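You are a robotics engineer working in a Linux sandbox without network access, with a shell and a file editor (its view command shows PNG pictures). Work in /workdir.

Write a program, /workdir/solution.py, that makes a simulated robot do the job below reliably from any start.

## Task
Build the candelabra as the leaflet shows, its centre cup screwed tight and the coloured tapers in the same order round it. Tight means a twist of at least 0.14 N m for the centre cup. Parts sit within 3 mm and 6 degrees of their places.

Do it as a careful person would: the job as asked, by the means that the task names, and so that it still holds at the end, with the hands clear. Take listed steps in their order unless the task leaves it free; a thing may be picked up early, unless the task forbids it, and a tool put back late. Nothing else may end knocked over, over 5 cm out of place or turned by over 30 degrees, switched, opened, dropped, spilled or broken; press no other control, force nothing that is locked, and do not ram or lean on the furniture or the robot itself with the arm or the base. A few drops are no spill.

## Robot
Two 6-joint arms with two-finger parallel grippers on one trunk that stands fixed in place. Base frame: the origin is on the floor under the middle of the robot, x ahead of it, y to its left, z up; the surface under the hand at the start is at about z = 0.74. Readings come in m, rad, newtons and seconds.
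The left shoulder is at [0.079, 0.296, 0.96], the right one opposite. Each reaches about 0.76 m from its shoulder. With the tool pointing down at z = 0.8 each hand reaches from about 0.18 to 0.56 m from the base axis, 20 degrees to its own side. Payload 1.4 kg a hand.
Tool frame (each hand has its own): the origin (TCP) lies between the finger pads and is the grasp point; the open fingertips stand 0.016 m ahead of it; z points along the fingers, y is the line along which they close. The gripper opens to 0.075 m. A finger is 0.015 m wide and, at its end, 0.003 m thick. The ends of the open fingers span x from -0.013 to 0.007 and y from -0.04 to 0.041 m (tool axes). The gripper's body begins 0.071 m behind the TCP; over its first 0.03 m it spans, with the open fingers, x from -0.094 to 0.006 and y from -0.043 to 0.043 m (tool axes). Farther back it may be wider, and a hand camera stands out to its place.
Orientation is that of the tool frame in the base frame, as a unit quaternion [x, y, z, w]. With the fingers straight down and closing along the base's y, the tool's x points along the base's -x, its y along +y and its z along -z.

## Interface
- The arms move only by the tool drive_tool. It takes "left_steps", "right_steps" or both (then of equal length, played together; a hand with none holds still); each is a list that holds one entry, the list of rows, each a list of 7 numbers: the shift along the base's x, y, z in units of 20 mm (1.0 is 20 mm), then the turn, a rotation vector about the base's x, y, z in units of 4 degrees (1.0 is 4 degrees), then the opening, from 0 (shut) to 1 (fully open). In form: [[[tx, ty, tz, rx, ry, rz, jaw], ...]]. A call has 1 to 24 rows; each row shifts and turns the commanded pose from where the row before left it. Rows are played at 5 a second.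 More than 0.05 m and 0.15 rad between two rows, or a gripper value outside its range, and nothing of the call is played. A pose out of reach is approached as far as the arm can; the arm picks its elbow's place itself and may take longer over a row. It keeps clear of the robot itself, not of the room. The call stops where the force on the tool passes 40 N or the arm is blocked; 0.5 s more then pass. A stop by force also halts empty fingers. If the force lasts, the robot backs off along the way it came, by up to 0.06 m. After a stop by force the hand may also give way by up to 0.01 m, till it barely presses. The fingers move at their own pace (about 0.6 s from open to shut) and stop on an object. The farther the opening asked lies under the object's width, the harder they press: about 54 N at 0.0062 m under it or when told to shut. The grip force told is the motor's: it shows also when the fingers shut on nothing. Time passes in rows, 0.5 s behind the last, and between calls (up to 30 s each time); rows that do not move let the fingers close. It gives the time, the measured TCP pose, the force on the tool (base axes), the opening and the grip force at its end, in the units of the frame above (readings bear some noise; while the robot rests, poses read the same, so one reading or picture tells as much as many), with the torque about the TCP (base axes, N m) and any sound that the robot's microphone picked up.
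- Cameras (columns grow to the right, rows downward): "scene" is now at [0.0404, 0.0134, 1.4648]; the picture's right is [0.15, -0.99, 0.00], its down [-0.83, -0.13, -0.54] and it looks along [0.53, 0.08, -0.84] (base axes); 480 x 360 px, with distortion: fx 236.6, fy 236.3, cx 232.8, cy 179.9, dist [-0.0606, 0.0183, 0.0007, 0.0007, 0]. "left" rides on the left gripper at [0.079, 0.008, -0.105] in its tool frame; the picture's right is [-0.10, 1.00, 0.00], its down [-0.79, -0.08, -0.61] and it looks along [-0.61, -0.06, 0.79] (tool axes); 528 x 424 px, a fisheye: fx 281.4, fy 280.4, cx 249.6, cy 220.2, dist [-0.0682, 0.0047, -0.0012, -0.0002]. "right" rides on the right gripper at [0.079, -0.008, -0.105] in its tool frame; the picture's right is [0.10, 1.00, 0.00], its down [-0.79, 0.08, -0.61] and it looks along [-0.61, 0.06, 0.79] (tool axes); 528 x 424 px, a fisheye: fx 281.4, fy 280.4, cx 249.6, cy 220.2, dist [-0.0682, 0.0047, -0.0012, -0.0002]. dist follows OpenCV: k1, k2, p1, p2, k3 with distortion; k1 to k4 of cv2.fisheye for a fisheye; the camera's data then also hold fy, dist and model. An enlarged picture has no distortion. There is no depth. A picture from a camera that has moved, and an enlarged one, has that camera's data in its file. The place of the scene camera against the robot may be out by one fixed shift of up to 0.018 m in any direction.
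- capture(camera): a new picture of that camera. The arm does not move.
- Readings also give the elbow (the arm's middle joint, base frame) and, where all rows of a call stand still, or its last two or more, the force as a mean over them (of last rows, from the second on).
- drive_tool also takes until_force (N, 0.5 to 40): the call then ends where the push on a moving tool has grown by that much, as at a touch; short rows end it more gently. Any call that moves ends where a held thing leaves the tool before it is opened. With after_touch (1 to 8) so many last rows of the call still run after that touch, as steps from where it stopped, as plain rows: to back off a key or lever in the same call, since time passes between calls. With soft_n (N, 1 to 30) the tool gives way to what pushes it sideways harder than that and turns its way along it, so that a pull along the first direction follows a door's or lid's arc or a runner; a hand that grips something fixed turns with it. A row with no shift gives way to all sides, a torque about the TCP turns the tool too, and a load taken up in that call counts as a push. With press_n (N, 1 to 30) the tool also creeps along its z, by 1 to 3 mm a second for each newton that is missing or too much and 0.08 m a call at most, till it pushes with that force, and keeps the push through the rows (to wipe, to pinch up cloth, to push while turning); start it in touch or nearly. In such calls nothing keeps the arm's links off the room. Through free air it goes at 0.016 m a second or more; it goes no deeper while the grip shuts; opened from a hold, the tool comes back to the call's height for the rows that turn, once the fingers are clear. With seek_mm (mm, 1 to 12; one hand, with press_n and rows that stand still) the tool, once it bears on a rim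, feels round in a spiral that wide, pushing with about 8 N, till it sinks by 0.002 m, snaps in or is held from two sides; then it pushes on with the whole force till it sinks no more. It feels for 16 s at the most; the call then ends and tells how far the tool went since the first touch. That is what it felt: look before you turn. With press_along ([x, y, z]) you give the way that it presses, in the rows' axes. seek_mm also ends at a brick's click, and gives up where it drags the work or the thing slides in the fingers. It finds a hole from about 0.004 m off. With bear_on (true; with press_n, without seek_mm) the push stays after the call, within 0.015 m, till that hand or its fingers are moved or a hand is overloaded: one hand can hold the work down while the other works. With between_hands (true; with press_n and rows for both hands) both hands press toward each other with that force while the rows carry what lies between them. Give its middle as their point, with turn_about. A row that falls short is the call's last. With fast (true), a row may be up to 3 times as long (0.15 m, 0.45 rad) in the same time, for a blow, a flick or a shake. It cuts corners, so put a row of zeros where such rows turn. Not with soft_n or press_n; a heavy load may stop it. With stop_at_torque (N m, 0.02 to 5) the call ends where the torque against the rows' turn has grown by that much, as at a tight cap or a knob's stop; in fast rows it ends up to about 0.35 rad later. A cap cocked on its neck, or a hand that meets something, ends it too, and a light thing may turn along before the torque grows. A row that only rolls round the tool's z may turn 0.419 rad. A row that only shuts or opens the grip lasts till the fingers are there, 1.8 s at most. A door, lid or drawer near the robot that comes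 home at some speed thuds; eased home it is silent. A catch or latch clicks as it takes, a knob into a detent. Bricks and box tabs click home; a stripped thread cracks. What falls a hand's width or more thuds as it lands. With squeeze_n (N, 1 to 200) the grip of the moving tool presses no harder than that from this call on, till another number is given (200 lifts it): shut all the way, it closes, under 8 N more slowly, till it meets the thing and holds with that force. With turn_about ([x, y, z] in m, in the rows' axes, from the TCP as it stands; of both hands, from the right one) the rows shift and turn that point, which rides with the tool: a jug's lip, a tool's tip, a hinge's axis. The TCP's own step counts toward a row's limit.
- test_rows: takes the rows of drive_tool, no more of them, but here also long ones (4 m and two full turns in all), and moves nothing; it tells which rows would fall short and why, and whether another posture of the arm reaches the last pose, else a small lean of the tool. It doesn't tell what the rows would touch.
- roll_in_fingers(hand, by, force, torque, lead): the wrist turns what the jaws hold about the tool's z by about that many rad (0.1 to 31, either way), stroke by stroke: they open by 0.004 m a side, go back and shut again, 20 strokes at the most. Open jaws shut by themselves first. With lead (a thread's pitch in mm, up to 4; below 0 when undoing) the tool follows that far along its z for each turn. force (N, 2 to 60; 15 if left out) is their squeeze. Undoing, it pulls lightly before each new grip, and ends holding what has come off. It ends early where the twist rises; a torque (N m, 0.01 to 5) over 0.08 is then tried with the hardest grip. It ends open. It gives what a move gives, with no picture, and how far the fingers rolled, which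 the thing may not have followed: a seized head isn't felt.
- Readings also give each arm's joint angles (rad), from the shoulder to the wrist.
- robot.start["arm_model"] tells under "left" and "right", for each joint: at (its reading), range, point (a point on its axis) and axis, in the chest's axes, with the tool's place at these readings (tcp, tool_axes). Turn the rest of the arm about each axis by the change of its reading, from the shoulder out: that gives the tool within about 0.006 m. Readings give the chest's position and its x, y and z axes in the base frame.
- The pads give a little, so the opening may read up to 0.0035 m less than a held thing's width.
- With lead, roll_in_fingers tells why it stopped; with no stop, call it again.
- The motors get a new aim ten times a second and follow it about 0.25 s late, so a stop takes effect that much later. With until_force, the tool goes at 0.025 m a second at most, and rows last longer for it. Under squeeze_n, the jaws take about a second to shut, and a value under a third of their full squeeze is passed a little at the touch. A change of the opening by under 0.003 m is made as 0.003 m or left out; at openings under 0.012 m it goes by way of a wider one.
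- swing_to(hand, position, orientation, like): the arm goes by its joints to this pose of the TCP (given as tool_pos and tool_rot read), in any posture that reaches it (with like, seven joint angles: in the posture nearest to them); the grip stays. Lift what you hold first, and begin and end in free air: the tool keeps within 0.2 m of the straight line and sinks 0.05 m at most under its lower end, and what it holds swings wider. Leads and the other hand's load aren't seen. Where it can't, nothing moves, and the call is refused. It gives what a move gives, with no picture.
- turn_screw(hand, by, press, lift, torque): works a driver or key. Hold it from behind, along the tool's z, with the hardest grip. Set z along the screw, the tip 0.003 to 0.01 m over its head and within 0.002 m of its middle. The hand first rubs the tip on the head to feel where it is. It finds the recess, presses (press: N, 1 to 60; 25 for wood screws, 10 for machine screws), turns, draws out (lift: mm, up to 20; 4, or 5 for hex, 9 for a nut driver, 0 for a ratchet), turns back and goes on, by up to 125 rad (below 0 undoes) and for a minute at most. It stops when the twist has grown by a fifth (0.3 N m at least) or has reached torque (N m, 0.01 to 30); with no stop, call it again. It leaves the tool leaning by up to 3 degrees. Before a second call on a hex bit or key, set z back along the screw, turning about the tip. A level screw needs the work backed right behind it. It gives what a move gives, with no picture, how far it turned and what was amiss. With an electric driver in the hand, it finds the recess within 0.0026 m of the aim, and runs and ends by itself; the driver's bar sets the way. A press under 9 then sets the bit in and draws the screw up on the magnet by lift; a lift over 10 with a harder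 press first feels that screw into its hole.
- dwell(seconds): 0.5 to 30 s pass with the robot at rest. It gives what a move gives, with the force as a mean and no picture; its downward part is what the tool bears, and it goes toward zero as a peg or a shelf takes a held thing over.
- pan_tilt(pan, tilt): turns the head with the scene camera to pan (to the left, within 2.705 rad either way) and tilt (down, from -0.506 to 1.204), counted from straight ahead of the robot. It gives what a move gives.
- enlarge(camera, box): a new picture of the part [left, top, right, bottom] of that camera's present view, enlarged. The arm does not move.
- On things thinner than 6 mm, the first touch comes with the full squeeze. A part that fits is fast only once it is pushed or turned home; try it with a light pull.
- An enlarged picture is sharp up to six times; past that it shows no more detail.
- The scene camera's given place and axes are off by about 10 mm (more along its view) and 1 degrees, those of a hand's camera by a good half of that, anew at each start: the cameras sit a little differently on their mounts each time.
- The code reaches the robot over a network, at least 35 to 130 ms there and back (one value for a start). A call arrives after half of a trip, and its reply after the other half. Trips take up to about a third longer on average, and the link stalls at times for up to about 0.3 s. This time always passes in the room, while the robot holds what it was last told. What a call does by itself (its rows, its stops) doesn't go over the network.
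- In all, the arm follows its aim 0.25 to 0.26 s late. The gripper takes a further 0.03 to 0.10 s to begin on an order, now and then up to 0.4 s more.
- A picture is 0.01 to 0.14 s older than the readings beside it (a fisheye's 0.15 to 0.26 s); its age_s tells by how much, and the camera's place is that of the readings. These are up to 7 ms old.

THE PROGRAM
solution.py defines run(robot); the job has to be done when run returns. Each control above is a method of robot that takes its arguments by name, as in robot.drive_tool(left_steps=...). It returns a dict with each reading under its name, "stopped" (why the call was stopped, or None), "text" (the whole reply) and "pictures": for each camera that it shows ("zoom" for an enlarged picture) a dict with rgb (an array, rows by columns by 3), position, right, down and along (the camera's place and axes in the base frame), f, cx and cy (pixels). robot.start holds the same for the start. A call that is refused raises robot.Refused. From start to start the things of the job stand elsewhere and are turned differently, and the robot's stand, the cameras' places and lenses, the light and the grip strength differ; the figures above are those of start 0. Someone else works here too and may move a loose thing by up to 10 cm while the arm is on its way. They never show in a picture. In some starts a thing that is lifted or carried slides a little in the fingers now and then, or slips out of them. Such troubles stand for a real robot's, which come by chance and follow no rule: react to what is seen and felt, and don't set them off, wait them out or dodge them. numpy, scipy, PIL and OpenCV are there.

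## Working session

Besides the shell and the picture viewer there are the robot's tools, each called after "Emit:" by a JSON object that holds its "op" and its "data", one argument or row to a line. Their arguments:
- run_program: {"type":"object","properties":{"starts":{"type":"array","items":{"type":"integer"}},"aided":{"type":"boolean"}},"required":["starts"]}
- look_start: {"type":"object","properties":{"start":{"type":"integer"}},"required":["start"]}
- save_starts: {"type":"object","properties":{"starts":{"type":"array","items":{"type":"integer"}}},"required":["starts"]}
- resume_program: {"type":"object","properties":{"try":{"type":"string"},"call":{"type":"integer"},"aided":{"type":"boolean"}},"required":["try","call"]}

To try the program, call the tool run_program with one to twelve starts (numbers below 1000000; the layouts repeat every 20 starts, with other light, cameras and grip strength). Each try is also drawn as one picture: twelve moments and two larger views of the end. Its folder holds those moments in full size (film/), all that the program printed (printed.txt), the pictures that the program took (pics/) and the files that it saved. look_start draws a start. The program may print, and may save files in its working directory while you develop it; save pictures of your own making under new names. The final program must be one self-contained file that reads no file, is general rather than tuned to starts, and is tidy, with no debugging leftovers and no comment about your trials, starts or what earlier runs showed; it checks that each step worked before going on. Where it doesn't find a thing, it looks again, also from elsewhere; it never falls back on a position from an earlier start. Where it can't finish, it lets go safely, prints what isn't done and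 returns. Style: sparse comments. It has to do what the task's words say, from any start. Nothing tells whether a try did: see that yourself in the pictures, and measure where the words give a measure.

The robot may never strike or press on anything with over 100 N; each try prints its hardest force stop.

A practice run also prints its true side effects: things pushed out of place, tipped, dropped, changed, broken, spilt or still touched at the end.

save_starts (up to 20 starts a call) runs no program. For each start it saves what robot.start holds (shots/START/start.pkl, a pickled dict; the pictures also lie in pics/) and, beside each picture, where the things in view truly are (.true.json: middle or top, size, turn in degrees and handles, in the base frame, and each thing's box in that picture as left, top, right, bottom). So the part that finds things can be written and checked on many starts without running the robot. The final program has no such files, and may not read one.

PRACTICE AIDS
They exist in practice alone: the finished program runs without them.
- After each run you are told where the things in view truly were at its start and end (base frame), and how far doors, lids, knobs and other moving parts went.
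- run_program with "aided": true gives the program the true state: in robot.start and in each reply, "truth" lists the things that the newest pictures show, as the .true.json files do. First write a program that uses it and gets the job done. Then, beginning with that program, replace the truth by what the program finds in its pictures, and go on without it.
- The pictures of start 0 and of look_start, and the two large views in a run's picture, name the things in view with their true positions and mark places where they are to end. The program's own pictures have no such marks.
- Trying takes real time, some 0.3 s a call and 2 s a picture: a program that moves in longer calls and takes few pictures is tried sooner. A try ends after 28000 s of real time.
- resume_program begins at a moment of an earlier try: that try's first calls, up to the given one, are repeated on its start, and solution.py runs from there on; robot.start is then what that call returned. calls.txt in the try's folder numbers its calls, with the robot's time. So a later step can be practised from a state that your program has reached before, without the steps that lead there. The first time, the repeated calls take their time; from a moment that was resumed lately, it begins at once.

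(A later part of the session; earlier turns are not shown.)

```bash
cd /workdir && cat src/80_plan.py src/50_hand.py
```

```text
# ---------------------------------------------------------------- choosing holds and ways

PAD = np.array([-0.5, 0, 10]) * MM
SPINS = np.array([pose(rot(a * DEG * UP)) for a in range(0, 360, 15)])


class Kind:
    """How a sort of part is held and put in; holds are hand poses round the z of a frame on it, by lean and spin."""

    def __init__(self, shape, frame, heights, leans, width, opening, squeeze, entry=0.0, tip=0.0, rest=0.0):
        self.axis, self.tip, self.rest = frame[:3, 2], tip * MM * UP, rest * MM
        self.width, self.opening, self.squeeze, self.entry = width * MM, opening * MM, squeeze, entry * MM
        self.round, self.skin = shape is not ARM, skin(shape.pieces, 9 * MM)
        self.fingers = gripper_skin(opening)
        turns = [(z, tool_axes(0, lean * DEG)) for z in heights for lean in leans]
        rows = np.array([pose(R, z * MM * UP - R @ PAD) for z, R in turns])
        self.holds = frame @ SPINS @ rows[:, None]
        self.merit = np.ones(self.holds.shape[:2]) * (0.8 + 0.2 * np.cos(np.arccos(-rows[:, 2:3, 2]) - 0.4) ** 2)

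    def fits(self, width):
        return -5 * MM < width - self.width < 2.5 * MM


def raised(z, x=0.0, pitch=0.0):
    return pose(rot(pitch * DEG * EY), np.array([x, 0, z]) * MM)


ARM_KIND = Kind(ARM, raised(ARM_CUP_TOP, ARM_LENGTH), [-9.2], range(-40, 101, 10), 27.5, 46, 200, TENON, -TENON)
# Held across, an arm swivels between the pads when it is pressed in.
ARM_KIND.merit *= 0.55 + 0.45 * abs(ARM_KIND.holds[..., 0, 1])
CUP_KIND = Kind(CENTRE_CUP, raised(CENTRE_CUP_TOP), [-9.2], range(-45, 106, 15), 27.5, 48, 200, 10, rest=THREAD)
DISH_KIND = Kind(DISH, raised(0), [10.5], range(-30, 61, 15), 55, 73, 25, CUP_WALL)
TAPER_KIND = Kind(TAPERS["white"], raised(0), [55, 75], range(-30, 106, 15), 20, 42, 25, CUP_DEPTH)
FOOT_KIND = Kind(FOOT, raised(0), [76], range(0, 61, 15), 64.2, 75, 200)
KINDS = {"arm": ARM_KIND, "centre cup": CUP_KIND, "dish": DISH_KIND, "foot": FOOT_KIND, **dict.fromkeys(WAX, TAPER_KIND)}


def either_way(least, most, step):
    """Leans with the hand's camera on either side."""
    return [side * lean for lean in range(least, most + 1, step) for side in (1, -1)]


LYING_TAPER_KIND = Kind(TAPERS["white"], raised(0), [15, 55, 90], either_way(45, 135, 15), 20, 30, 25)
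LYING_TAPER_KIND.holds = backed(LYING_TAPER_KIND.holds, 3 * MM)
# Holds that only serve to lay a part down better: by a flange, a rod or a knurl, or a dish from its underside.
MAKESHIFTS = {ARM: [Kind(ARM, raised(ARM_CUP_TOP - CUP_WALL, ARM_LENGTH), [-1.8], range(-130, 131, 10), 36.8, 54, 200),
                    Kind(ARM, raised(-0.8, 44, 106.5), [0, 13], either_way(60, 120, 10), 7, 20, 200)],
              CENTRE_CUP: [Kind(CENTRE_CUP, raised(CENTRE_CUP_TOP - CUP_WALL), [-1.8], either_way(15, 120, 15), 36.8, 52, 200),
                           Kind(CENTRE_CUP, raised(0), [4.1], either_way(45, 165, 15), 52, 66, 200)],
              UPTURNED: [Kind(UPTURNED, raised(DISH_HEIGHT, 0, 180), [9], leans, 55, 73, 25)
                         for leans in ([45], range(-45, 31, 15))],
              **dict.fromkeys(TAPERS.values(), [LYING_TAPER_KIND])}


class Place:
    """Where a part belongs, on the part of another place."""

    def __init__(self, name, base=None, seat=None):
        self.name, self.base, self.seat, self.part = name, base, seat, None

    @property
    def on(self):
        return self.base.part

    @property
    def T(self):
        return self.on.T @ self.seat


class Planner:
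    """Rates holds by reach and by clearance, from 0 (not possible) to 1, and finds ways between them."""

    STANDOFF, RISE, HOVER = 70 * MM, 35 * MM, 25 * MM

    def __init__(self, room, hands):
        self.room, self.hands, self.random, self.spoilt = room, hands, np.random.default_rng(0), []

    @contextlib.contextmanager
    def attempt(self, T):
        """Hand poses in which a step has failed are avoided later."""
        self.spoilt.append(T)
        yield
        self.spoilt.pop()

    def obstacles(self, *but):
        room = self.room
        return [b for b in room.parts + room.boards + room.fixtures + [room.trunk] if b not in but]

    def gaps(self, hand, postures, groups, but, most):
        """Gaps to things and to the ground, also for the wrist's motors, which don't turn with the last two joints."""
        wrists, bodies = hand.place(np.where(np.arange(6) < 4, postures, Chain.REST)), self.obstacles(but)
        return np.minimum(self.room.gaps(hand.place(postures), groups, bodies, most), self.room.gaps(wrists, WRIST, bodies, most))

    def ease(self, hand, kind, stages, part):
        P, stages = stages[0], np.stack(stages, -3)
        postures, room = hand.solve(stages)
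        score = np.clip((room.min(-1) - 0.03) / 0.3, 0, 1) ** 0.5
        for T in self.spoilt:
            alike = (P[..., :3, :3] * T[:3, :3]).sum((-1, -2)) > 1 + 2 * math.cos(20 * DEG)
            score[alike & (np.linalg.norm(P[..., :3, 3] - T[:3, 3], axis=-1) < 20 * MM)] *= 0.3
        good = score > 0
        if good.any():
            things, ground = self.gaps(hand, postures[good], kind.fingers, part, 16 * MM)
            gap = np.minimum(things, 4 * ground + 2 * MM).reshape(-1, stages.shape[-3]).min(1)
            score[good] *= np.clip((gap - 2.5 * MM) / (13.5 * MM), 0, 1) ** 0.7
        return score

    def to_take(self, hand, part, kind=None):
        kind = kind or KINDS[part.name]
        P = part.T @ kind.holds
        stages = [P, backed(P, self.STANDOFF / 2), backed(P, self.STANDOFF), shifted(P, self.RISE * UP)]
        return self.ease(hand, kind, stages, part)

    def to_put(self, hand, part, T, holds, kind=None):
        kind = kind or KINDS[part.name]
        P = T @ holds
        stages = [P, shifted(P, (kind.entry + self.HOVER) * UP), backed(P, self.STANDOFF / 2), backed(P, self.STANDOFF * 0.8)]
        return self.ease(hand, kind, stages, part)

    def in_view(self, hand, kind, holds):
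        """How well the camera of a hand sees the leading end of what it holds, for each hold."""
        around = np.array([(0, 0, 0), (0, 0, -8), (0, 0, 20), (-12, 0, 0), (-25, 0, 0), (0, 15, 0), (0, -15, 0)]) * MM
        ends = kind.tip + around * (not kind.round)
        points = (np.linalg.inv(holds) @ np.c_[ends, np.ones(len(ends))].T)[..., :3, :].swapaxes(-1, -2)
        pixels = hand.view.to_pixels(apply(inv(hand.view.mount), points))
        rays = (points - hand.view.mount[:3, 3]).reshape(-1, 3)
        hidden = gripper_shape(round(kind.width / MM)).depth(hand.view.mount[:3, 3], unit(rays)) < np.linalg.norm(rays, axis=1)
        clear = ~hidden.reshape(pixels.shape[:-1]) * (0.5 * hand.view.holds(pixels, 25) + 0.5 * hand.view.holds(pixels, 60))
        steep = unit((holds @ hand.view.mount)[..., :3, 3] - kind.tip)[..., 2]
        return clear[..., 0] * clear.mean(-1) ** 3 * np.clip((steep - 0.05) / 0.35, 0.3 if kind.round else 0.05, 1)

    def moves(self, hand, parts, places):
        """For each part and place: the best score and its hold."""
        kind = KINDS[parts[0].name]
        merit = kind.merit * self.in_view(hand, kind, kind.holds)
        takes = [self.to_take(hand, part) for part in parts]
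        puts = [self.to_put(hand, parts[0], place.T, kind.holds) * merit for place in places]
        scores, holds = np.zeros((len(parts), len(places))), {}
        for (i, take), (j, put) in itertools.product(enumerate(takes), enumerate(puts)):
            if places[j].name == parts[i].name:
                both = take * (put.max(1, keepdims=True) if kind.round else put)
                best = np.unravel_index(both.argmax(), both.shape)
                scores[i, j], holds[i, j] = both[best], kind.holds[best]
        return scores, holds

    def free_poses(self, hand, part, holds):
        """Random poses in which a part could be let go near a hand, over level ground and clear of other things."""
        rests = [(R, 0) for R in attitudes(part.shape, (-90, -60, 60, 90))]
        if part.shape is UPTURNED:
            # Held on edge and tipped a little farther, it falls over onto its underside.
            rests += [(rot(77 * DEG * EY), 19 * MM)]
        if part.shape is not ARM:
            # A round part is rolled so that the hand stays above it.
            rests = [(R @ rot((bearing(R[2]) - bearing(-hold[:3, 2])) * UP), fall) for R, fall in rests for hold in holds]
        for _ in range(1200):
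            R, fall = rests[self.random.integers(len(rests))]
            R = rot(self.random.uniform(0, 2 * math.pi) * UP) @ R
            spot = hand.chain.base + self.random.uniform(0.24, 0.54) * heading(self.random.uniform(-1.1, 1.1))
            T = pose(R, spot - R @ part.shape.middle)
            points = apply(T, part.shape.hull)
            ground = np.r_[self.room.ground(points, 8 * MM), self.room.ground(points, -8 * MM)]
            T = shifted(T, (ground.max() + fall - points[:, 2].min()) * UP)
            if np.ptp(ground) < MM and self.room.inside(spot) > part.shape.radius + 0.04 + 2 * fall:
                if self.room.gaps(T, [KINDS[part.name].skin], self.obstacles(part), 0.05)[0][0] > 15 * MM + fall:
                    yield T

    def new_rest(self, hand, part, kind, holds, merits, places):
        """Where to lay a part down so that it can be taken better: the score, the hold and the pose."""
        rated = [(merits * self.to_put(hand, part, T, holds, kind), T) for T in self.free_poses(hand, part, holds)]
        least = min(0.1, 0.3 * np.max(merits))
        options = [(scores.max(), holds[scores.argmax()], T) for scores, T in rated if scores.max() > least]
        # Near the robot's midline the other hand reaches it too.
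        options = options[:30] + sorted(options[30:], key=lambda option: abs(option[2][1, 3]))[:20]
        if options and places:
            laid = [Body(part.name, part.shape, T) for _, _, T in options]
            before, part.T = part.T, shifted(part.T, UP)
            onward = np.max([self.moves(other, laid, places)[0] for other in self.hands], (0, 2))
            part.T = before
            options = [(score * (after + 0.01), hold, T) for (score, hold, T), after in zip(options, onward)]
        return max(options, key=lambda option: option[0], default=(0, None, None))

    def stroke(self, hand, cup):
        """The longest clockwise turn that a hand can give the cup: its angle and its first hold."""
        P = cup.T @ CUP_KIND.holds[3:6]
        good = self.ease(hand, CUP_KIND, [P, backed(P, 22 * MM)], cup) > 0.3
        runs = np.cumprod([np.roll(good, i, 1) for i in range(len(SPINS) - 4)], 0).sum(0)
        best = np.unravel_index((runs * np.array([[1], [0.9], [0.8]])).argmax(), runs.shape)
        return (runs[best] - 1) * 2 * math.pi / len(SPINS), CUP_KIND.holds[3:6][best]

    def lookout(self, hand, point):
        """A pose from which a hand's camera looks down on a point, past its fingers; None if there is none."""
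        mount = hand.view.mount
        turns = np.array([tool_axes(yaw, lean) for yaw, lean in self.random.uniform((-3.1, -0.7), (3.1, 0.5), (150, 2))])
        rays = turns @ unit(mount[:3, 2] - 0.4 * mount[:3, 1])
        poses = np.array([pose(R, point - 0.33 * ray - R @ mount[:3, 3]) for R, ray in zip(turns, rays)])
        q, room = hand.solve(poses)
        scores = -rays[:, 2] * (room > 0.1) * (self.clearance(hand, q)[0] > 30 * MM)
        return poses[scores.argmax()] if scores.max() > 0.5 else None

    def clearance(self, hand, postures):
        groups = gripper_skin(round(max(hand.width / MM, 75 * hand.jaw)))
        if hand.held:
            groups = groups + [apply(hand.held.seat, KINDS[hand.held.name].skin)]
        return self.gaps(hand, postures, groups, hand.held, 35 * MM).min(0), hand.place(postures)[:, :3, 3]

    def detour(self, hand, ends):
        """A random posture somewhere above the way between two postures."""
        T = hand.place(ends[0] + np.clip(self.random.uniform(-0.6, 1.6), 0, 1) * (ends[1] - ends[0]))
        up, pull = self.random.uniform((0, -0.03), (0.2, 0.14))
        q = hand.solve(shifted(T, up * UP + pull * unit((hand.chain.base - T[:3, 3]) * (1, 1, 0))))[0]
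        q += self.random.integers(2) * up * self.random.normal(0, (0.3, 0.6, 0.6, 2, 1.5, 1))
        q = np.clip(q, hand.chain.low + 0.1, hand.chain.high - 0.1)
        return q if hand.chain.solve(hand.chain.place(q))[1] > 0.05 else self.detour(hand, ends)

    def route(self, hand, goal):
        """Postures that lead a hand to a pose, keeping well clear of things except near both ends."""
        last, room = hand.solve(goal)
        if room < -0.02:
            raise Failed(f"the {hand.side} hand can't reach there")
        ends = np.array([hand.q, last])
        end_gaps, end_points = self.clearance(hand, ends)

        def free_share(a, b):
            count = int(abs(b - a).max() / 0.025) + 1
            for first in range(0, count, 12):
                steps = np.arange(first, min(first + 12, count))
                gaps, points = self.clearance(hand, a + (b - a) * (steps[:, None] + 1) / count)
                away = np.linalg.norm(points[:, None] - end_points, axis=2)
                blocked = gaps < np.minimum((end_gaps - 2 * MM + 0.25 * care * away).min(1), (12 + 20 * care) * MM)
                if blocked.any():
                    return steps[blocked][0] / count
            return 1

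        def grow(tree, q):
            path = min(tree, key=lambda path: norm((path[-1] - q) * (1, 1, 1, 0.7, 0.7, 0.3)))
            share = free_share(path[-1], q)
            if share:
                tree.append(path + [q if share == 1 else path[-1] + 0.7 * share * (q - path[-1])])
            return share == 1

        trees = [[ends[0]]], [[ends[1]]]
        for i, care in enumerate(np.linspace(1, 0.3, 300) ** 2):
            if i:
                grow(trees[i % 2], self.detour(hand, ends))
            if grow(trees[1 - i % 2], trees[i % 2][-1][-1]):
                path = trees[0][-1] + trees[1][-1][-2::-1]
                path = np.vstack([np.linspace(a, b, 2, endpoint=False) for a, b in zip(path, path[1:])] + [last])
                kept = [0]
                while kept[-1] < len(path) - 1:
                    beyond = range(len(path) - 1, kept[-1] + 1, -1)
                    kept.append(next((k for k in beyond if free_share(path[kept[-1]], path[k]) == 1), kept[-1] + 1))
                return path[kept[1:]]
        raise Failed(f"no way was found for the {hand.side} hand")
# ---------------------------------------------------------------- arms

class Chain:
    """The six moving joints of an arm; all methods take one posture or a stack of them."""

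    REST = np.array([0, 0, 90, 90, 90, 0]) * DEG

    def __init__(self, model, chest):
        self.moving = [i for i, (low, high) in enumerate(model["range"]) if high > low]
        self.low, self.high = np.array(model["range"])[self.moving].T
        self.zero = np.array(model["at"])[self.moving]
        self.points = apply(chest, np.array(model["point"])[self.moving])
        self.axes = unit(np.array(model["axis"])[self.moving]) @ chest[:3, :3].T
< truncated lines 267-280 >
            twist[:3] = np.c_[skew(axis), np.cross(point, axis)]
            angle = angles[..., i, :, :]
            T = T @ (np.eye(4) + np.sin(angle) * twist + (1 - np.cos(angle)) * (twist @ twist))
        return T @ self.tool, np.stack(points, -2), np.stack(axes, -2)

    def place(self, q):
        return self.links(q)[0]

    def jacobian(self, q):
        T, points, axes = self.links(q)
        return np.c_[np.cross(axes, T[:3, 3] - points), axes].T

    def solve(self, T):
        """The joint angles for a pose, and how much room they leave (negative: out of reach)."""
        T = T @ inv(self.tool)
        wrist = T[..., :3, :3] @ self.wrist + T[..., :3, 3] - self.base
        swing = np.arctan2(wrist[..., 1], wrist[..., 0])
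        cos, sin = np.cos(swing)[..., None], np.sin(swing)[..., None]
        out, across = cos * T[..., 0, :3] + sin * T[..., 1, :3], cos * T[..., 1, :3] - sin * T[..., 0, :3]
        pitch = np.arctan2(out[..., 2], T[..., 2, 2])
        lean, roll = -np.arcsin(np.clip(across[..., 2], -1, 1)), np.arctan2(across[..., 0], across[..., 1])
        shoulder, elbow, knuckle, centre = (np.vstack([self.points[1:4], self.wrist]) - self.base) @ (1, 0, 1j)
        span = np.hypot(wrist[..., 0], wrist[..., 1]) + 1j * wrist[..., 2] - shoulder
        span = span - (centre - knuckle) * np.exp(-1j * pitch)
        upper, fore = elbow - shoulder, knuckle - elbow
        cosine = (abs(span) ** 2 - abs(upper) ** 2 - abs(fore) ** 2) / (2 * abs(upper) * abs(fore))
        bend = np.arccos(np.clip(cosine, -1, 1))
        second = np.angle(fore / upper) + bend
        first = -np.angle(span / (upper + fore * np.exp(-1j * second)))
        q = self.REST + np.stack([swing * self.axes[0, 2], first, second, wrap(pitch - first - second),
                                  lean * self.axes[4, 0], roll * self.axes[5, 2]], -1)
        room = np.minimum(q - self.low, self.high - q).min(-1)
        return q, np.minimum(np.minimum(room, (0.93 - cosine) * 1.5), 1.25 - abs(lean))

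    def loads(self, q):
        """The torque that the arm's own weight puts on each joint."""
        T, points, axes = self.links(q)
        masses = [(1.3, 1, (points[..., 1, :] + points[..., 2, :]) / 2),
                  (1.0, 2, (points[..., 2, :] + points[..., 3, :]) / 2), (0.4, 3, points[..., 4, :]),
                  (0.9, 5, T[..., :3, :3] @ (-0.035, 0, -0.12) + T[..., :3, 3])]
        torque = 0
        for mass, last, centre in masses:
            moment = np.cross(centre[..., None, :] - points, -9.81 * mass * UP)
            torque = torque + (moment * axes).sum(-1) * (np.arange(6) <= last)
        return torque


class Link:
    """The calls to the robot, and its newest readings."""

    def __init__(self, robot):
        self.robot, self.readings = robot, dict(robot.start)
        self.gains = {camera: colour_gain(data["rgb"]) for camera, data in robot.start["pictures"].items()}

    def call(self, name, **arguments):
        try:
            reply = getattr(self.robot, name)(**arguments)
        except self.robot.Refused as refusal:
            raise Failed(f"{name} was refused: {refusal}") from None
        self.readings.update(reply)
        return reply

    def enlarge(self, camera, box):
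        data = self.call("enlarge", camera=camera, box=[int(round(v)) for v in box])["pictures"]["zoom"]
        return {**data, "rgb": np.clip(data["rgb"] * self.gains[camera], 0, 255).astype(np.uint8)}

    def close_up(self, camera, view, points, margin, least, most):
        """An enlarged picture's data that shows the points, or at least the first; view is the whole picture."""
        pixels = view.project(points)
        whole = np.array([view.width, view.height], float)
        low, high = np.clip(pixels.min(0) - margin, 0, whole), np.clip(pixels.max(0) + margin, 0, whole)
        size = whole * np.clip(((high - low) / whole).max(), least, most)
        corner = np.clip((low + high - size) / 2, pixels[0] - 0.8 * size, pixels[0] - 0.2 * size)
        corner = np.clip(corner, 0, whole - size)
        return self.enlarge(camera, np.r_[corner, corner + size])


class Hand:
    """One arm and its gripper. Poses are where the hand truly is, as far as pictures have told."""

    # The error's terms: joint offsets, give per unit of load, a shift of the base, a passing remainder.
    USUAL = np.zeros(21)
    DOUBT = np.r_[np.full(6, 0.02), 0, 0.004, 0.006, 0.03, 0.03, 0.03, np.full(3, 8 * MM), spread(2, 0.5)]
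    PLAY = np.array([3.3, 10, 8, 6, 6.5, 6]) * 1e-3
    JOINT_SETS = np.array(list(itertools.product((0, 1), repeat=6)))

    def __init__(self, link, side):
        self.link, self.side = link, side
        start = link.readings
        chest = pose(Rotation.from_matrix(np.array(start["chest axes"]).T).as_matrix(), start["chest position"])
        self.chain = Chain(start["arm_model"][side], chest)
        self.error, self.doubt = self.USUAL.copy(), np.diag(self.DOUBT ** 2)
        self.play, self.lag = self.PLAY.copy(), np.zeros(6)
        self.body, self.held, self.jaw = Body(side, None, np.eye(4)), None, 1.0
        self.q = self.joints()
        self.update()
        data = start["pictures"][side]
        self.view = Picture(data, self.body, inv(self.chain.place(self.q)) @ Picture.stated_pose(data))

    def reading(self, name):
        return self.link.readings[f"{self.side}_{name}"]

    @property
    def T(self):
        return self.body.T

    @property
    def width(self):
        return self.reading("gripper_width")

    def joints(self):
        """The joint readings, made finer by those of the tool's pose."""
        q = np.array(self.reading("joint angles"))[self.chain.moving]
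        read = pose(Rotation.from_quat(self.reading("tool_rot")).as_matrix(), self.reading("tool_pos"))
        weight = np.repeat([5e3, 1e3], 3)
        A = np.vstack([self.chain.jacobian(q) * weight[:, None], 1.6e3 * np.eye(6)])
        return q + np.linalg.lstsq(A, np.r_[between(self.chain.place(q), read) * weight, np.zeros(6)], rcond=None)[0]

    def bent_by(self, q):
        return self.error[:6] + self.error[6:12] * self.chain.loads(q)

    def place(self, q):
        T = self.chain.place(q + self.bent_by(q))
        T[..., :3, :3] = rot(self.error[18:]) @ T[..., :3, :3]
        T[..., :3, 3] += self.error[12:15] + self.error[15:18]
        return T

    def solve(self, T):
        T = np.array(T)
        T[..., :3, :3] = rot(-self.error[18:]) @ T[..., :3, :3]
        T[..., :3, 3] -= self.error[12:15] + self.error[15:18]
        true, _ = self.chain.solve(T)
        q = true - self.bent_by(true - self.bent_by(true))
        return q, np.minimum(self.chain.solve(T)[1], self.chain.solve(self.chain.place(q))[1])

    def slopes(self):
        J = self.chain.jacobian(self.q + self.bent_by(self.q))
        return np.c_[J, J * self.chain.loads(self.q), np.eye(6, 3), np.eye(6)]

    def tie(self):
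        H = np.kron(np.eye(2), self.T[:3, :3].T) @ self.slopes()
        return Tie(self.body, H @ self.doubt @ H.T + np.diag(spread(0.3, 0.1) ** 2))

    def learn(self, covariance):
        """Takes up the pose that a fit has given the hand's body."""
        seen, H = self.T.copy(), self.slopes()
        expected = H @ self.doubt @ H.T
        gain = self.doubt @ H.T @ np.linalg.inv(expected)
        for _ in range(3):
            self.error += gain @ between(self.place(self.q), seen)
        self.doubt += gain @ (covariance - expected) @ gain.T
        if self.held:
            self.held.seat = inv(seen) @ self.held.T
        self.update()

    def update(self):
        q = self.joints()
        kept = np.r_[np.ones(15), np.full(6, math.exp(-0.01 - norm(q - self.q) / 0.8))]
        self.q, self.error = q, self.error * kept
        self.doubt = self.doubt * np.outer(kept, kept) + np.diag((1 - kept ** 2) * self.DOUBT ** 2)
        self.body.T, self.body.shape = self.place(q), gripper_shape(round(self.width / MM * 2) / 2)
        if self.held:
            self.held.T = self.T @ self.held.seat

    def picture(self, points, margin):
        data = self.link.close_up(self.side, self.view, points, margin, 0.4, 0.6)
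        return Picture(data, self.body, self.view.mount)

    def calibrate(self):
        """Finds how the camera sits on the hand, by a picture of the open fingers."""
        picture = self.picture(self.body.point(np.vstack([finger_sections(75, s)[:4, 0] for s in (-1, 1)])), 45)
        camera = picture.carrier = Body("camera", None, self.T.copy())
        along, results = picture.T[:3, 2], []
        for camera.T in [shifted(self.T, by * MM * along) for by in range(-35, 36, 7)]:
            fit = Fit([picture], [self.body], [Tie(camera, spread(5, 0.45))])
            fit.seek(picture, [self.body], 90).refine((4, 3, 2, 1.2, 1))
            results.append((fit.match, picture.T))
        match, T = max(results, key=lambda result: result[0])
        if match > 0.62:
            self.view.mount = inv(self.T) @ T
        return match > 0.62

    def send(self, aims, still=0, **options):
        """Commands the motors through a list of postures, one row each, or two where one would be too long."""
        before, postures = self.q, [self.q + self.lag]
        for aim in list(aims) + [aims[-1]] * still:
            step = between(*self.chain.place([postures[-1], aim]))
            postures += [(postures[-1] + aim) / 2, aim] if norm(step[:3]) > 0.049 or norm(step[3:]) > 0.148 else [aim]
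        poses = self.chain.place(postures)
        scale = np.repeat([20 * MM, 4 * DEG], 3)
        rows = [[float(v) for v in between(a, b) / scale] + [self.jaw] for a, b in zip(poses, poses[1:])]
        for i in range(0, len(rows), 24):
            reply = self.link.call("drive_tool", **{f"{self.side}_steps": [rows[i:i + 24]]}, **options)
            self.update()
            self.lag = postures[min(i + 24, len(rows))] - self.q
            if reply["stopped"] or "out of reach" in reply["text"] and abs(self.lag).max() > 0.05:
                self.lag = np.zeros(6)
                if not reply["stopped"]:
                    self.ease_off()
                raise Stopped(f"the {self.side} arm was stopped: {reply['stopped'] or 'out of reach'}")
        return self.q - before

    def ease_off(self):
        """Takes back a command that has run far ahead of the arm."""
        position = np.array(self.reading("tool_pos")) + 6 * MM * UP
        self.link.call("swing_to", hand=self.side, position=position.tolist(), orientation=list(self.reading("tool_rot")),
                       like=list(self.reading("joint angles")))
        self.update()

    def follow(self, path, step=0.035, free=True, still=0, **options):
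        """Moves through the postures, commanding each joint ahead by what its friction takes."""
        path = np.vstack([self.q, path])
        fine = np.vstack([np.linspace(a, b, 12, endpoint=False) for a, b in zip(path, path[1:])] + [path[-1]])
        poses = self.chain.place(fine)
        moves = np.array([between(a, b) for a, b in zip(poses, poses[1:])]).reshape(-1, 2, 3)
        rows = np.r_[0, np.cumsum((np.linalg.norm(moves, axis=2) / (step, min(4 * step, 0.115))).max(1))]
        at = np.linspace(0, rows[-1], max(1, math.ceil(rows[-1])) + 1)
        postures = np.array([np.interp(at, rows, joint) for joint in fine.T]).T
        lag, anchor, aims = self.lag, self.q, []
        for q in postures[1:]:
            moving = abs(q - anchor) > 1e-3
            lag, anchor = np.where(moving, np.sign(q - anchor) * self.play, lag), np.where(moving, q, anchor)
            aims.append(q + lag)
        turning = lag * self.lag < -0.8 * self.play ** 2
        moved = self.send(aims, still, **options)
        if free:
            beyond = np.clip(np.sign(lag) * self.lag - self.play, -8e-3, 8e-3) * turning * (norm(moved) < 0.1)
            self.play = np.clip(self.play + 0.12 * beyond, 0.4 * self.PLAY, 2 * self.PLAY)
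            slid = (np.sign(lag) * moved > 8e-4) | (abs(postures - self.q).max(0) > 0.03)
            self.lag = np.where(slid, np.sign(lag) * self.play, np.clip(self.lag, 5e-4 - self.play, self.play - 5e-4))

    def through(self, poses, step=0.015, free=True, **options):
        q, room = self.solve(poses)
        if room.min() < -0.04:
            raise Failed(f"the {self.side} hand can't reach there")
        self.follow(np.clip(q, self.chain.low + 0.015, self.chain.high - 0.015), step, free, 1, **options)

    def line(self, goal, step=0.015, free=True):
        """Moves the hand straight to a pose."""
        way = between(self.T, goal)
        count = int(max(norm(way[:3]) / 0.015, norm(way[3:]) / 0.1)) + 1
        self.through([nudged(self.T, way * share) for share in np.linspace(0, 1, count + 1)[1:]], step, free)

    def misfit(self, goal, point):
        return np.r_[apply(goal, point) - self.body.point(point), between(self.T, goal)[3:]]

    def nudge(self, goal, point, slack, free=True):
        """A short move toward a pose, by the joints that promise to land best: one that turns back lands worse."""
        J = self.chain.jacobian(self.q + self.bent_by(self.q))
        J[:3] -= skew(self.T[:3, :3] @ point) @ J[3:]
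        A, wanted = J / slack[:, None] * self.JOINT_SETS[:, None], self.misfit(goal, point) / slack
        worth = np.linalg.norm(A, axis=1)
        normal = A.transpose(0, 2, 1) @ A + np.eye(6) * (0.002 * worth[:, None] ** 2 + 1)
        steps = np.linalg.solve(normal, (wanted @ A)[..., None])[..., 0]
        scatter = np.where(np.sign(steps) * self.lag > 0.6 * self.play, 8e-4, 0.35 * self.play) + 0.04 * abs(steps)
        cost = (((A @ steps[..., None])[..., 0] - wanted) ** 2 + (scatter * worth) ** 2).sum(1)
        step = steps[1 + cost[1:].argmin()]
        self.follow([self.q + np.where(abs(step) > 4e-4, np.sign(step) * np.maximum(abs(step), 1.1e-3), 0)], 0.005, free, 1)

    def settle(self, goal, point, slack, tries=6):
        """Moves to a pose, and corrects till a point that rides on the hand is in place within the slack."""
        if norm(self.misfit(goal, point)[:3]) > 7 * MM:
            self.line(goal, 0.01)
        for done in range(tries):
            misfit = self.misfit(goal, point)
            if np.linalg.norm((misfit / slack).reshape(2, 3), axis=1).max() < 1:
                break
            if done and norm(misfit[:3]) > 9 * MM:
                raise Failed(f"something is in the way of the {self.side} hand")
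            self.nudge(goal, point, slack)

    def relax(self):
        """Takes back whatever the motors are commanded beyond where they are."""
        self.send([self.q + np.clip(self.lag, -0.3 * self.play, 0.3 * self.play)])

    def open_to(self, width, squeeze=None):
        self.jaw = float(np.clip(width / 0.075, 0, 1))
        options = {"squeeze_n": squeeze} if squeeze else {}
        self.send([self.q + self.lag], **options)
        if width:
            self.lag = np.clip(self.lag, -self.play, self.play)
```

```bash
cd /workdir && ls runs/030_start103 && wc -l runs/030_start103/calls.txt && grep -n "swing_to" runs/030_start103/calls.txt | head -20; grep -n "swing_to" runs/030_start103/calls.txt | head -1 | cut -d: -f1 | xargs -I{} sh -c 'sed -n "$(({}-12)),$(({}+10))p" runs/030_start103/calls.txt | cut -c1-260'
```

```text
calls.txt
film
film.png
pics
printed.txt
solution.py
662 runs/030_start103/calls.txt
494:494 726.6 s swing_to
505:505 759.7 s swing_to
516:516 794.9 s swing_to
532:532 836.5 s swing_to
546:546 874.2 s swing_to
560:560 909.9 s swing_to
573:573 944.3 s swing_to
584:584 978.8 s swing_to
595:595 1012.4 s swing_to
608:608 1049.7 s swing_to
619:619 1085.3 s swing_to
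630:630 1122.0 s swing_to
646:646 1161.0 s swing_to
660:660 1199.2 s swing_to
482 700.0 s enlarge
483 702.6 s drive_tool
484 702.7 s enlarge
485 702.9 s enlarge
486 704.7 s drive_tool
487 705.7 s drive_tool
488 707.3 s drive_tool
489 707.4 s enlarge
490 707.5 s enlarge
491 713.4 s drive_tool
492 723.4 s drive_tool
493 725.8 s drive_tool
494 726.6 s swing_to
495 732.6 s drive_tool
496 735.0 s drive_tool
497 735.0 s enlarge
498 735.1 s enlarge
499 735.2 s enlarge
500 735.3 s enlarge
501 735.4 s enlarge
502 735.5 s enlarge
503 755.8 s drive_tool
504 758.9 s drive_tool
```

```bash
cd /workdir && cat src/85_work.py
```

```text
# ---------------------------------------------------------------- what one hand does

SEATED = spread(0.5, 2.5)
JUST_PUT = spread(np.array([0.5, 0.5, 2.5]), 3)
GRASP_SLACK, ENTRY_SLACK = spread(np.array([1.8, 1.8, 1.2]), 2.5), spread(np.array([0.7, 0.7, 2]), 1.3)
TIGHT = 0.35  # N m as read, of which the wrist's friction may be 0.15


def root_of(body):
    return root_of(body.on) if body.on else body


def grip_doubt(seat, slip=1):
    """How a part may have moved in the fingers, in its own axes: mostly it swivels between the pads."""
    lever = np.eye(6)
    lever[:3, 3:] = -skew(seat[:3, 3] - PAD)
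    lever = np.kron(np.eye(2), seat[:3, :3].T) @ lever
    return lever @ np.diag(spread(1.2 * np.array([slip, 1, slip]), np.array([1.5, 3, 1.5]) * slip) ** 2) @ lever.T


class Worker:
    """Fetches parts and puts them in, guided by the hand's camera."""

    def __init__(self, hand, room, planner):
        self.hand, self.room, self.planner, self.grip = hand, room, planner, None
        self.home = self.aloft(1.1)

    def aloft(self, outward):
        yaw = outward if self.hand.side == "left" else -outward
        return pose(tool_axes(yaw, 0), self.hand.chain.base + 0.24 * heading(yaw) + UP)

    def calibrate(self):
        for outward in (0, 0.4, -0.3, 0.8):
            self.hand.follow([self.hand.solve(self.aloft(outward))[0]], still=1)
            if self.hand.calibrate():
                return
        raise Failed(f"the {self.hand.side} camera does not show the fingers")

    def travel(self, goal):
        self.hand.follow(self.planner.route(self.hand, goal), still=1)

    def parked(self):
        return norm(self.hand.body.p - self.home[:3, 3]) < 0.04

    def park(self):
        if not self.parked():
            self.travel(self.home)

    def look(self, target, point=None, twice=False):
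        """Corrects the poses of the hand, of what it holds, and of a target and its neighbours."""
        hand = self.hand
        wanted = [target] + [hand.held] * (hand.held not in (None, target))
        framed = [b.point(b.shape.hull) for b in (wanted if point is None else wanted[1:])]
        point = target.middle() if point is None else point
        framed = np.vstack([point, point + 0.04 * np.eye(3), point - 0.04 * np.eye(3)] + framed)
        pictures = [hand.picture(framed, 25)] + ([self.room.picture(framed)] if twice else [])
        for widen, nearer in ((1, 0), (4, 0), (4, 15), (4, -15)):
            lost = self.locate(pictures, wanted, point, widen, nearer * MM * unit(point - pictures[0].T[:3, 3]))
            if not lost:
                return
        raise Failed(f"the {lost.name} is not where it was expected")

    def locate(self, pictures, wanted, point, widen, offset):
        """Fits the bodies round a point to the pictures; returns one of the wanted ones if it was not found."""
        hand, room, target, picture = self.hand, self.room, wanted[0], pictures[0]
        seen = [b for b in room.boards + room.parts if in_sight(picture, b)]
        near = sorted(seen, key=lambda b: norm(b.middle() - point) - b.shape.radius)[:7]
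        shown = list(dict.fromkeys(wanted + near))
        roots = {root_of(b) for b in shown}
        tied = [b for b in room.boards + room.parts if root_of(b) in roots]
        ties = {b: Tie(b, b.doubt, b.on, b.seat) for b in tied} | {hand.body: hand.tie()}
        if root_of(target) in room.parts:
            ties[root_of(target)].weight /= widen ** 2
        fit = Fit([picture], shown, list(ties.values()), room.boards + room.parts + [hand.body])
        before = {b: b.T for b in ties}
        reach = np.clip(3 * fit.slack(picture, target, target.middle()), 16, 130)
        standing = [b for b in shown if b is not hand.held]
        rigid = Fit([picture], standing, [ties[b] for b in (hand.body, hand.held) if b], fit.others)
        rigid.restore([shifted(T, offset) for T in rigid.poses()])
        rigid.seek(picture, standing, reach, 4).refine((3, 2), 200)
        if hand.held:
            ties[hand.held].T = self.find_held(picture, fit.others)
        if target is not hand.held and target.match < 0.6:
            fit.seek(picture, [target], min(reach, 40 * widen), 2)
        if widen > 1 and target.seat is None and target.match < 0.5:
            ties[target].T = self.find_propped(picture, target, fit.others)
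        lying = target.name in WAX and target.seat is None and tilt_of(target.T) > 45 * DEG
        if lying and self.turned_round(picture, target, fit.others):
            ties[target].T = target.T
        fit.refine((3, 2, 1.2, 0.8))
        lost = next((b for b in wanted if not self.found(fit, b)), None)
        if not lost and len(pictures) > 1:
            fit = self.from_above(fit, pictures[1], wanted)
        for body, T in before.items():
            if lost or body in room.parts and not body.on and body.seat is None and body is not target:
                body.T = T
        if not lost:
            at = fit.slot[hand.body]
            hand.learn(fit.covariance[at, at])
            for body in tied:
                if body.name == "foot" and not body.on:
                    body.seat, body.doubt = levelled(body.T, TABLE), FLAT
        return lost

    def found(self, fit, body):
        """A part of the candelabra or on a board that hardly shows is vouched for by the others there."""
        if fit.sought[body] < 70 and root_of(body).name in ("foot", "board"):
            return sum(fit.found[b] for b in fit.shown if root_of(b) is root_of(body)) > 12
        return body.match > (0.52 if body.name in WAX and not body.on else 0.42) and fit.found[body] > 25

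    def find_held(self, picture, others):
        """Fits the held part, and returns the seat to expect it in: a new one if it has slid in the fingers."""
        hand, part = self.hand, self.hand.held
        fit = Fit([picture], [part], [Tie(part, part.doubt, hand.body, part.seat)], others)
        evidence = fit.seek(picture, [part], 24, 2).evidence(part)
        kept, match = part.T, part.match
        if match < 0.67:
            pad, axes = hand.body.point(PAD), hand.T[:3, :3]
            turns = [rot(swivel * DEG * axes[:, 1]) @ rot(spin * DEG * kept[:3, :3] @ self.grip.axis)
                     for swivel in (-24, -12, 0, 12, 24) for spin in ((0,) if self.grip.round else (-12, 0, 12))]
            poses = [shifted(turned_about(hand.T @ part.seat, pad, R), slide * MM * axes[:, 2]) for R in turns for slide in (0, 9)]
            fit = Fit([picture], [part], [Tie(part, grip_doubt(part.seat, 5), hand.body, part.seat)], others)
            if fit.ransack(part, poses, 30) > 1.15 * evidence + 8 and part.match > 0.5:
                return inv(hand.T) @ part.T
        part.T, part.match = kept, match
        return part.seat

    def find_propped(self, picture, part, others):
        """Fits a loose part as if it leant on something, and returns the pose to expect it in."""
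        kept, turns = part.T, [rot(tilt * DEG * heading(k * math.pi / 4)) for tilt in (14, 28) for k in range(8)]
        fit = Fit([picture], [part], [Tie(part, spread(10, 18))], others)
        if fit.ransack(part, [turned_about(kept, part.middle(), R) for R in turns], 50) < 50:
            part.T = kept
        return part.T

    def turned_round(self, picture, taper, others):
        """Turns a lying taper end for end if it fits better so, and tells whether it did."""
        kept, evidence = taper.T, []
        for taper.T in (kept, kept @ raised(104, 0, 180)):
            evidence.append(Fit([picture], [taper], [Tie(taper, LYING)], others).seek(picture, [taper], 20, 2).evidence(taper))
        better = evidence[1] > 1.04 * abs(evidence[0]) + 3
        taper.T = taper.T if better else kept
        return better

    def from_above(self, fit, picture, wanted):
        """Adds the scene camera's picture to a fit, which settles the depth along the hand camera's view."""
        picture.carrier = Body("head", None, self.room.head.T)
        tie = Tie(picture.carrier, spread(8, 0.6))
        above = Fit([picture], fit.shown, [tie], fit.others)
        above.seek(picture, [b for b in fit.shown if root_of(b) is root_of(wanted[0])], 50).refine((3, 2, 1.5), 200)
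        if above.match < 0.35:
            return fit
        return Fit(fit.pictures + [picture], fit.shown, fit.ties + [tie], fit.others).refine((3, 2, 1.5, 1, 0.8))

    def scan(self, name, point):
        """Looks round a point for a lost part, and tells whether it is there."""
        room, hand = self.room, self.hand
        picture = hand.picture(point[None], 200)
        known = [body for body in room.boards + room.parts if in_sight(picture, body)]
        Fit([picture], known, [hand.tie()], [hand.body]).seek(picture, known, 50, 4).refine((3, 2), 200)
        survey = Survey(room, picture)
        survey.table &= ~grown(covered(picture, [b for b in known if b in room.parts] + room.fixtures[:1] + [hand.body]), 13)
        survey.hunt(name)
        hand.update()
        for body in survey.found[:1]:
            body.doubt = 2 * LYING
            room.parts.append(body)
        return bool(survey.found)

    def take(self, part, hold, kind=None):
        hand, kind = self.hand, kind or KINDS[part.name]
        hand.jaw = kind.opening / 0.075
        with self.planner.attempt(part.T @ hold):
            self.travel(backed(part.T @ hold, Planner.STANDOFF))
            upward = part.T[2, :3]
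            self.look(part)
            if upward @ part.T[2, :3] < math.cos(12 * DEG):
                raise Misjudged(f"the {part.name} lies otherwise than it seemed")
            hand.line(backed(part.T @ hold, 28 * MM))
            self.look(part)
            self.grasp(part, hold, kind)

    def grasp(self, part, hold, kind):
        hand, self.grip = self.hand, kind
        hand.settle(part.T @ hold, PAD, GRASP_SLACK, 3)
        hand.open_to(0, kind.squeeze)
        if not kind.fits(hand.width):
            hand.open_to(kind.opening)
            raise Failed(f"the fingers did not close on the {part.name}")
        seat = inv(hand.T) @ part.T
        middle, axis = apply(seat, apply(hold, PAD)), seat[:3, :3] @ kind.axis
        seat = shifted(turned_about(seat, middle, align(axis, axis * (1, 0, 1))), -middle[1] * EY)
        hand.held, part.on, part.seat, part.doubt = part, hand.body, seat, grip_doubt(seat)
        hand.update()

    def lift(self):
        hand = self.hand
        goal = shifted(hand.T, Planner.RISE * UP)
        for _ in range(2):
            if goal[2, 3] - hand.T[2, 3] > 8 * MM:
                hand.line(goal, 0.008)

    def let_go(self, doubt, on=None, seat=None):
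        hand, part = self.hand, self.hand.held
        hand.relax()
        hand.held, part.on, part.seat, part.doubt = None, on, seat, doubt
        hand.open_to(self.grip.opening)

    def draw_back(self):
        hand = self.hand
        poses = np.array([backed(hand.T, by * MM) for by in range(5, 56, 5)])
        hand.through(poses[:max(4, np.cumprod(hand.solve(poses)[1] > 0.02).sum())])

    def slide_foot(self, foot, hold, goal):
        """Slides the foot by its hub, pulling upward a little so that its friction does not tip it."""
        self.take(foot, hold)
        way = between(foot.T, goal)
        poses = [shifted(nudged(foot.T, way * share), 12 * MM * UP) for share in np.linspace(0, 1, 16)]
        try:
            self.hand.through(np.array(poses + [goal]) @ inv(foot.seat), 0.012, False)
        finally:
            self.let_go(FLAT * (3, 3, 1, 1, 1, 3))
            foot.seat = levelled(foot.T, TABLE)
            self.room.move(foot, foot.seat)
        self.draw_back()
        self.look(foot)

    def lay_down(self, T):
        """Lays the held part on the ground, and leaves it to the next survey to find how it has come to rest."""
        hand, part = self.hand, self.hand.held
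        self.travel(shifted(T, Planner.HOVER * UP) @ inv(part.seat))
        with contextlib.suppress(Failed):
            self.look(part)
        hand.line(shifted(T, -3 * MM * UP) @ inv(part.seat), 0.005, False)
        self.let_go(LYING)
        self.draw_back()

    def recover(self):
        """After trouble: forgets a part that has left the fingers, and gets clear of things."""
        hand, part = self.hand, self.hand.held
        if part and not self.grip.fits(hand.width):
            self.room.parts.remove(part)
            self.let_go(None)
        if self.parked() or self.planner.clearance(hand, hand.q[None])[0][0] > 15 * MM:
            return
        if hand.held:
            self.lift()
        else:
            self.draw_back()

    def sees_tip(self):
        return self.planner.in_view(self.hand, self.grip, inv(self.hand.held.seat)[None])[0] > 0

    def place_for(self, empty):
        """The best of the empty places for the part in the hand, if it is still held well enough for any."""
        part = self.hand.held
        try:
            self.look(part)
        except Failed:
            return None
        holds = (SPINS if self.grip.round else SPINS[:1]) @ inv(part.seat)
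        rated = [(self.planner.to_put(self.hand, part, place.T, holds).max(), place) for place in empty
                 if place.name == part.name and self.grip is KINDS[part.name] and self.sees_tip()]
        score, place = max(rated, key=lambda pair: pair[0], default=(0, None))
        return place if score > 0.1 else None

    def spin_for(self, place):
        """How the held part is best turned about its axis, if it is round."""
        hand, part = self.hand, self.hand.held
        spins = SPINS if self.grip.round else SPINS[:1]
        scores = self.planner.to_put(hand, part, place.T, spins @ inv(part.seat))
        if not scores.any():
            raise Failed(f"the {part.name} can't be put in as it is held")
        return spins[np.argmax(scores * (1 + 0.3 * (np.roll(scores, 1) + np.roll(scores, -1))))]

    def gauge(self, place, spin):
        """Looks, and tells how far aside of its place the held part's tip is, how high, and how it leans."""
        part, tip = self.hand.held, self.grip.tip
        self.look(place.on, place.T[:3, 3], True)
        away = apply(inv(place.T @ spin), part.point(tip)) - tip
        return norm(away[:2]), away[2], norm(between(place.T @ spin, part.T)[3:])

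    def lower(self, place, spin, height, free=True):
        """Takes the held part to a height over its place."""
        hand, part = self.hand, self.hand.held
        goal, tip = shifted(place.T @ spin, height * UP) @ inv(part.seat), apply(part.seat, self.grip.tip)
        if free:
            hand.settle(goal, tip, ENTRY_SLACK, 3)
        else:
            hand.nudge(goal, tip, ENTRY_SLACK * (1, 1, 0.5, 1, 1, 1), False)
        return self.gauge(place, spin)

    def wiggle(self, place, spin, heights, radius, rock):
        """Presses the held part down, circling so that it finds its hole, or rocking so that it does not bind."""
        goal, poses = place.T @ spin, []
        for share in np.linspace(0, 1, 31)[1:]:
            swing = min(share / (0.7 if radius > MM else 0.15), 1, (1 - share) / 0.1)
            way = swing * heading(5 * math.pi * share)
            T = shifted(goal, np.interp(share, (0, 0.7), heights) * UP + radius * way)
            poses.append(turned_about(T, goal[:3, 3], rot(rock * (way - 0.5 * swing * goal[:3, 1]))))
        self.hand.through(np.array(poses) @ inv(self.hand.held.seat), 0.5 * max(radius, rock / 4), False)
        return self.gauge(place, spin)

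    def enter(self, place, spin):
        """Starts the held part in its place; returns how high it still is."""
        kind, part = self.grip, self.hand.held
        for radius in (3 * MM, 4 * MM, 5 * MM):
            # A taper's end is easily taken for the rim of its cup, so the last clear look at it is trusted.
            part.doubt = grip_doubt(part.seat, 0.3 if kind is TAPER_KIND else 1)
            for _ in range(3):
                aside, _, lean = self.lower(place, spin, kind.entry + 4 * MM)
                if aside < 1.2 * MM and lean < 2 * DEG:
                    break
            part.doubt = grip_doubt(part.seat)
            if aside > 5 * MM or not self.sees_tip():
                break
            height = self.lower(place, spin, kind.entry - 7 * MM, False)[1]
            if height > kind.entry - 2.2 * MM:
                height = self.wiggle(place, spin, [kind.entry - 6 * MM] * 2, radius, 0)[1]
            if height < kind.entry - 2.2 * MM:
                return height
        raise Failed(f"the {part.name} does not go in")

    def put_in(self, place, spin):
        kind = self.grip
        self.travel(shifted(place.T @ spin, (kind.entry + Planner.HOVER) * UP) @ inv(self.hand.held.seat))
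        self.look(place.on, place.T[:3, 3])
        height = self.enter(place, spin)
        for extra, rock in ((4, 2), (6, 3), (9, 3.5), (12, 4)):
            goal = kind.rest - extra * MM
            if height < kind.rest + 1.2 * MM:
                break
            if not kind.round:
                height = self.wiggle(place, spin, (height - 3 * MM, goal), 0, rock * DEG)[1]
            elif extra < 6:
                height = self.lower(place, spin, goal, False)[1]
            else:
                height = self.wiggle(place, spin, (height - 3 * MM, max(goal, height - 7 * MM)), 2 * MM, 0)[1]

    def mount(self, place):
        """Puts the held part in; if it does not sit right then, it stays a loose part."""
        part, spin = self.hand.held, self.spin_for(place)
        seat = shifted(place.seat @ spin, self.grip.rest * UP)
        with self.planner.attempt(place.T @ spin @ inv(part.seat)):
            self.put_in(place, spin)
        self.let_go(JUST_PUT, place.on, seat)
        self.draw_back()
        try:
            self.look(part, None, True)
        finally:
            part.doubt = LYING
        off = between(place.on.T @ seat, part.T)
        if math.hypot(*off[:2], max(off[2], 0)) < 2.8 * MM and norm(off[3:5]) < 5 * DEG:
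            place.part, part.doubt = part, SEATED
        else:
            part.seat = inv(place.on.T) @ part.T

    def circle(self, foot, T, angle, step=0.035, free=False, **options):
        """Takes the hand from a pose round the foot's axis, as along the thread."""
        angles = np.linspace(0, angle, int(abs(angle) / 0.15) + 2)[1:]
        poses = [shifted(turned_about(T, foot.p, rot(a * UP)), a / (2 * math.pi) * PITCH * MM * UP) for a in angles]
        self.hand.through(poses, step, free, **options)

    def twist(self, foot, angle, step=0.035, **options):
        """Turns the held cup clockwise on its stud, bearing down a little."""
        cup = self.hand.held
        upright = shifted(turned_about(cup.T, cup.p, align(cup.T[:3, 2], UP)), (foot.p - cup.p) * (1, 1, 0) - 2 * MM * UP)
        self.circle(foot, upright @ inv(cup.seat), -angle, step, **options)

    def wind(self, place, span):
        """Turns the held cup; tells whether that has made it tight."""
        hand, cup, foot = self.hand, self.hand.held, place.on
        count = math.ceil(span / (75 * DEG))
        for _ in range(count):
            try:
                self.twist(foot, span / count, 0.035 if (cup.p - place.T[:3, 3])[2] > 0.7 * MM else 0.011, stop_at_torque=0.2)
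                met = hand.reading("torque")[2] > 0.25
            except Stopped:
                met = True
            foot.doubt = FLAT * (1, 1, 1, 1, 1, 4)
            self.look(foot, place.T[:3, 3])
            if met:
                for lead in (2, 2, 3, 3, 4, 5, 6):
                    self.twist(foot, lead * DEG)
                    if hand.reading("torque")[2] > TIGHT:
                        return True
                return False
        return False

    def stroke(self, place, span, hold):
        """Grips the cup, winds it, and goes back with open fingers unless it is tight."""
        hand, cup, foot = self.hand, place.part, place.on
        facing = levelled(cup.T, 0)[:3, :3]
        self.look(cup)
        self.grasp(cup, hold, CUP_KIND)
        try:
            tight = self.wind(place, span)
        finally:
            self.let_go(JUST_PUT, foot, inv(foot.T) @ pose(facing, (*foot.p[:2], cup.p[2])))
            cup.T = foot.T @ cup.seat
        if not tight:
            start = shifted(cup.T @ hold, 3 * MM * UP)
            turned = wrap(bearing(start[:3, 1]) - bearing(hand.T[:3, 1]) - span / 2) + span / 2
            self.circle(foot, turned_about(start, foot.p, rot(-turned * UP)), turned, free=True)
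        return tight

    def screw(self, place):
        hand, cup = self.hand, place.part
        span, hold = self.planner.stroke(hand, cup)
        hand.jaw = CUP_KIND.opening / 0.075
        with self.planner.attempt(cup.T @ hold):
            self.travel(backed(cup.T @ hold, 22 * MM))
            tight = any(self.stroke(place, span, hold) for _ in range(int(7 * 2 * math.pi / span) + 3))
            self.draw_back()
            if not tight or (cup.p - place.T[:3, 3])[2] > 1.8 * MM:
                raise Failed("the centre cup does not screw down")
        cup.seat, cup.doubt = shifted(cup.seat, place.seat[:3, 3] - cup.seat[:3, 3]), SEATED
```

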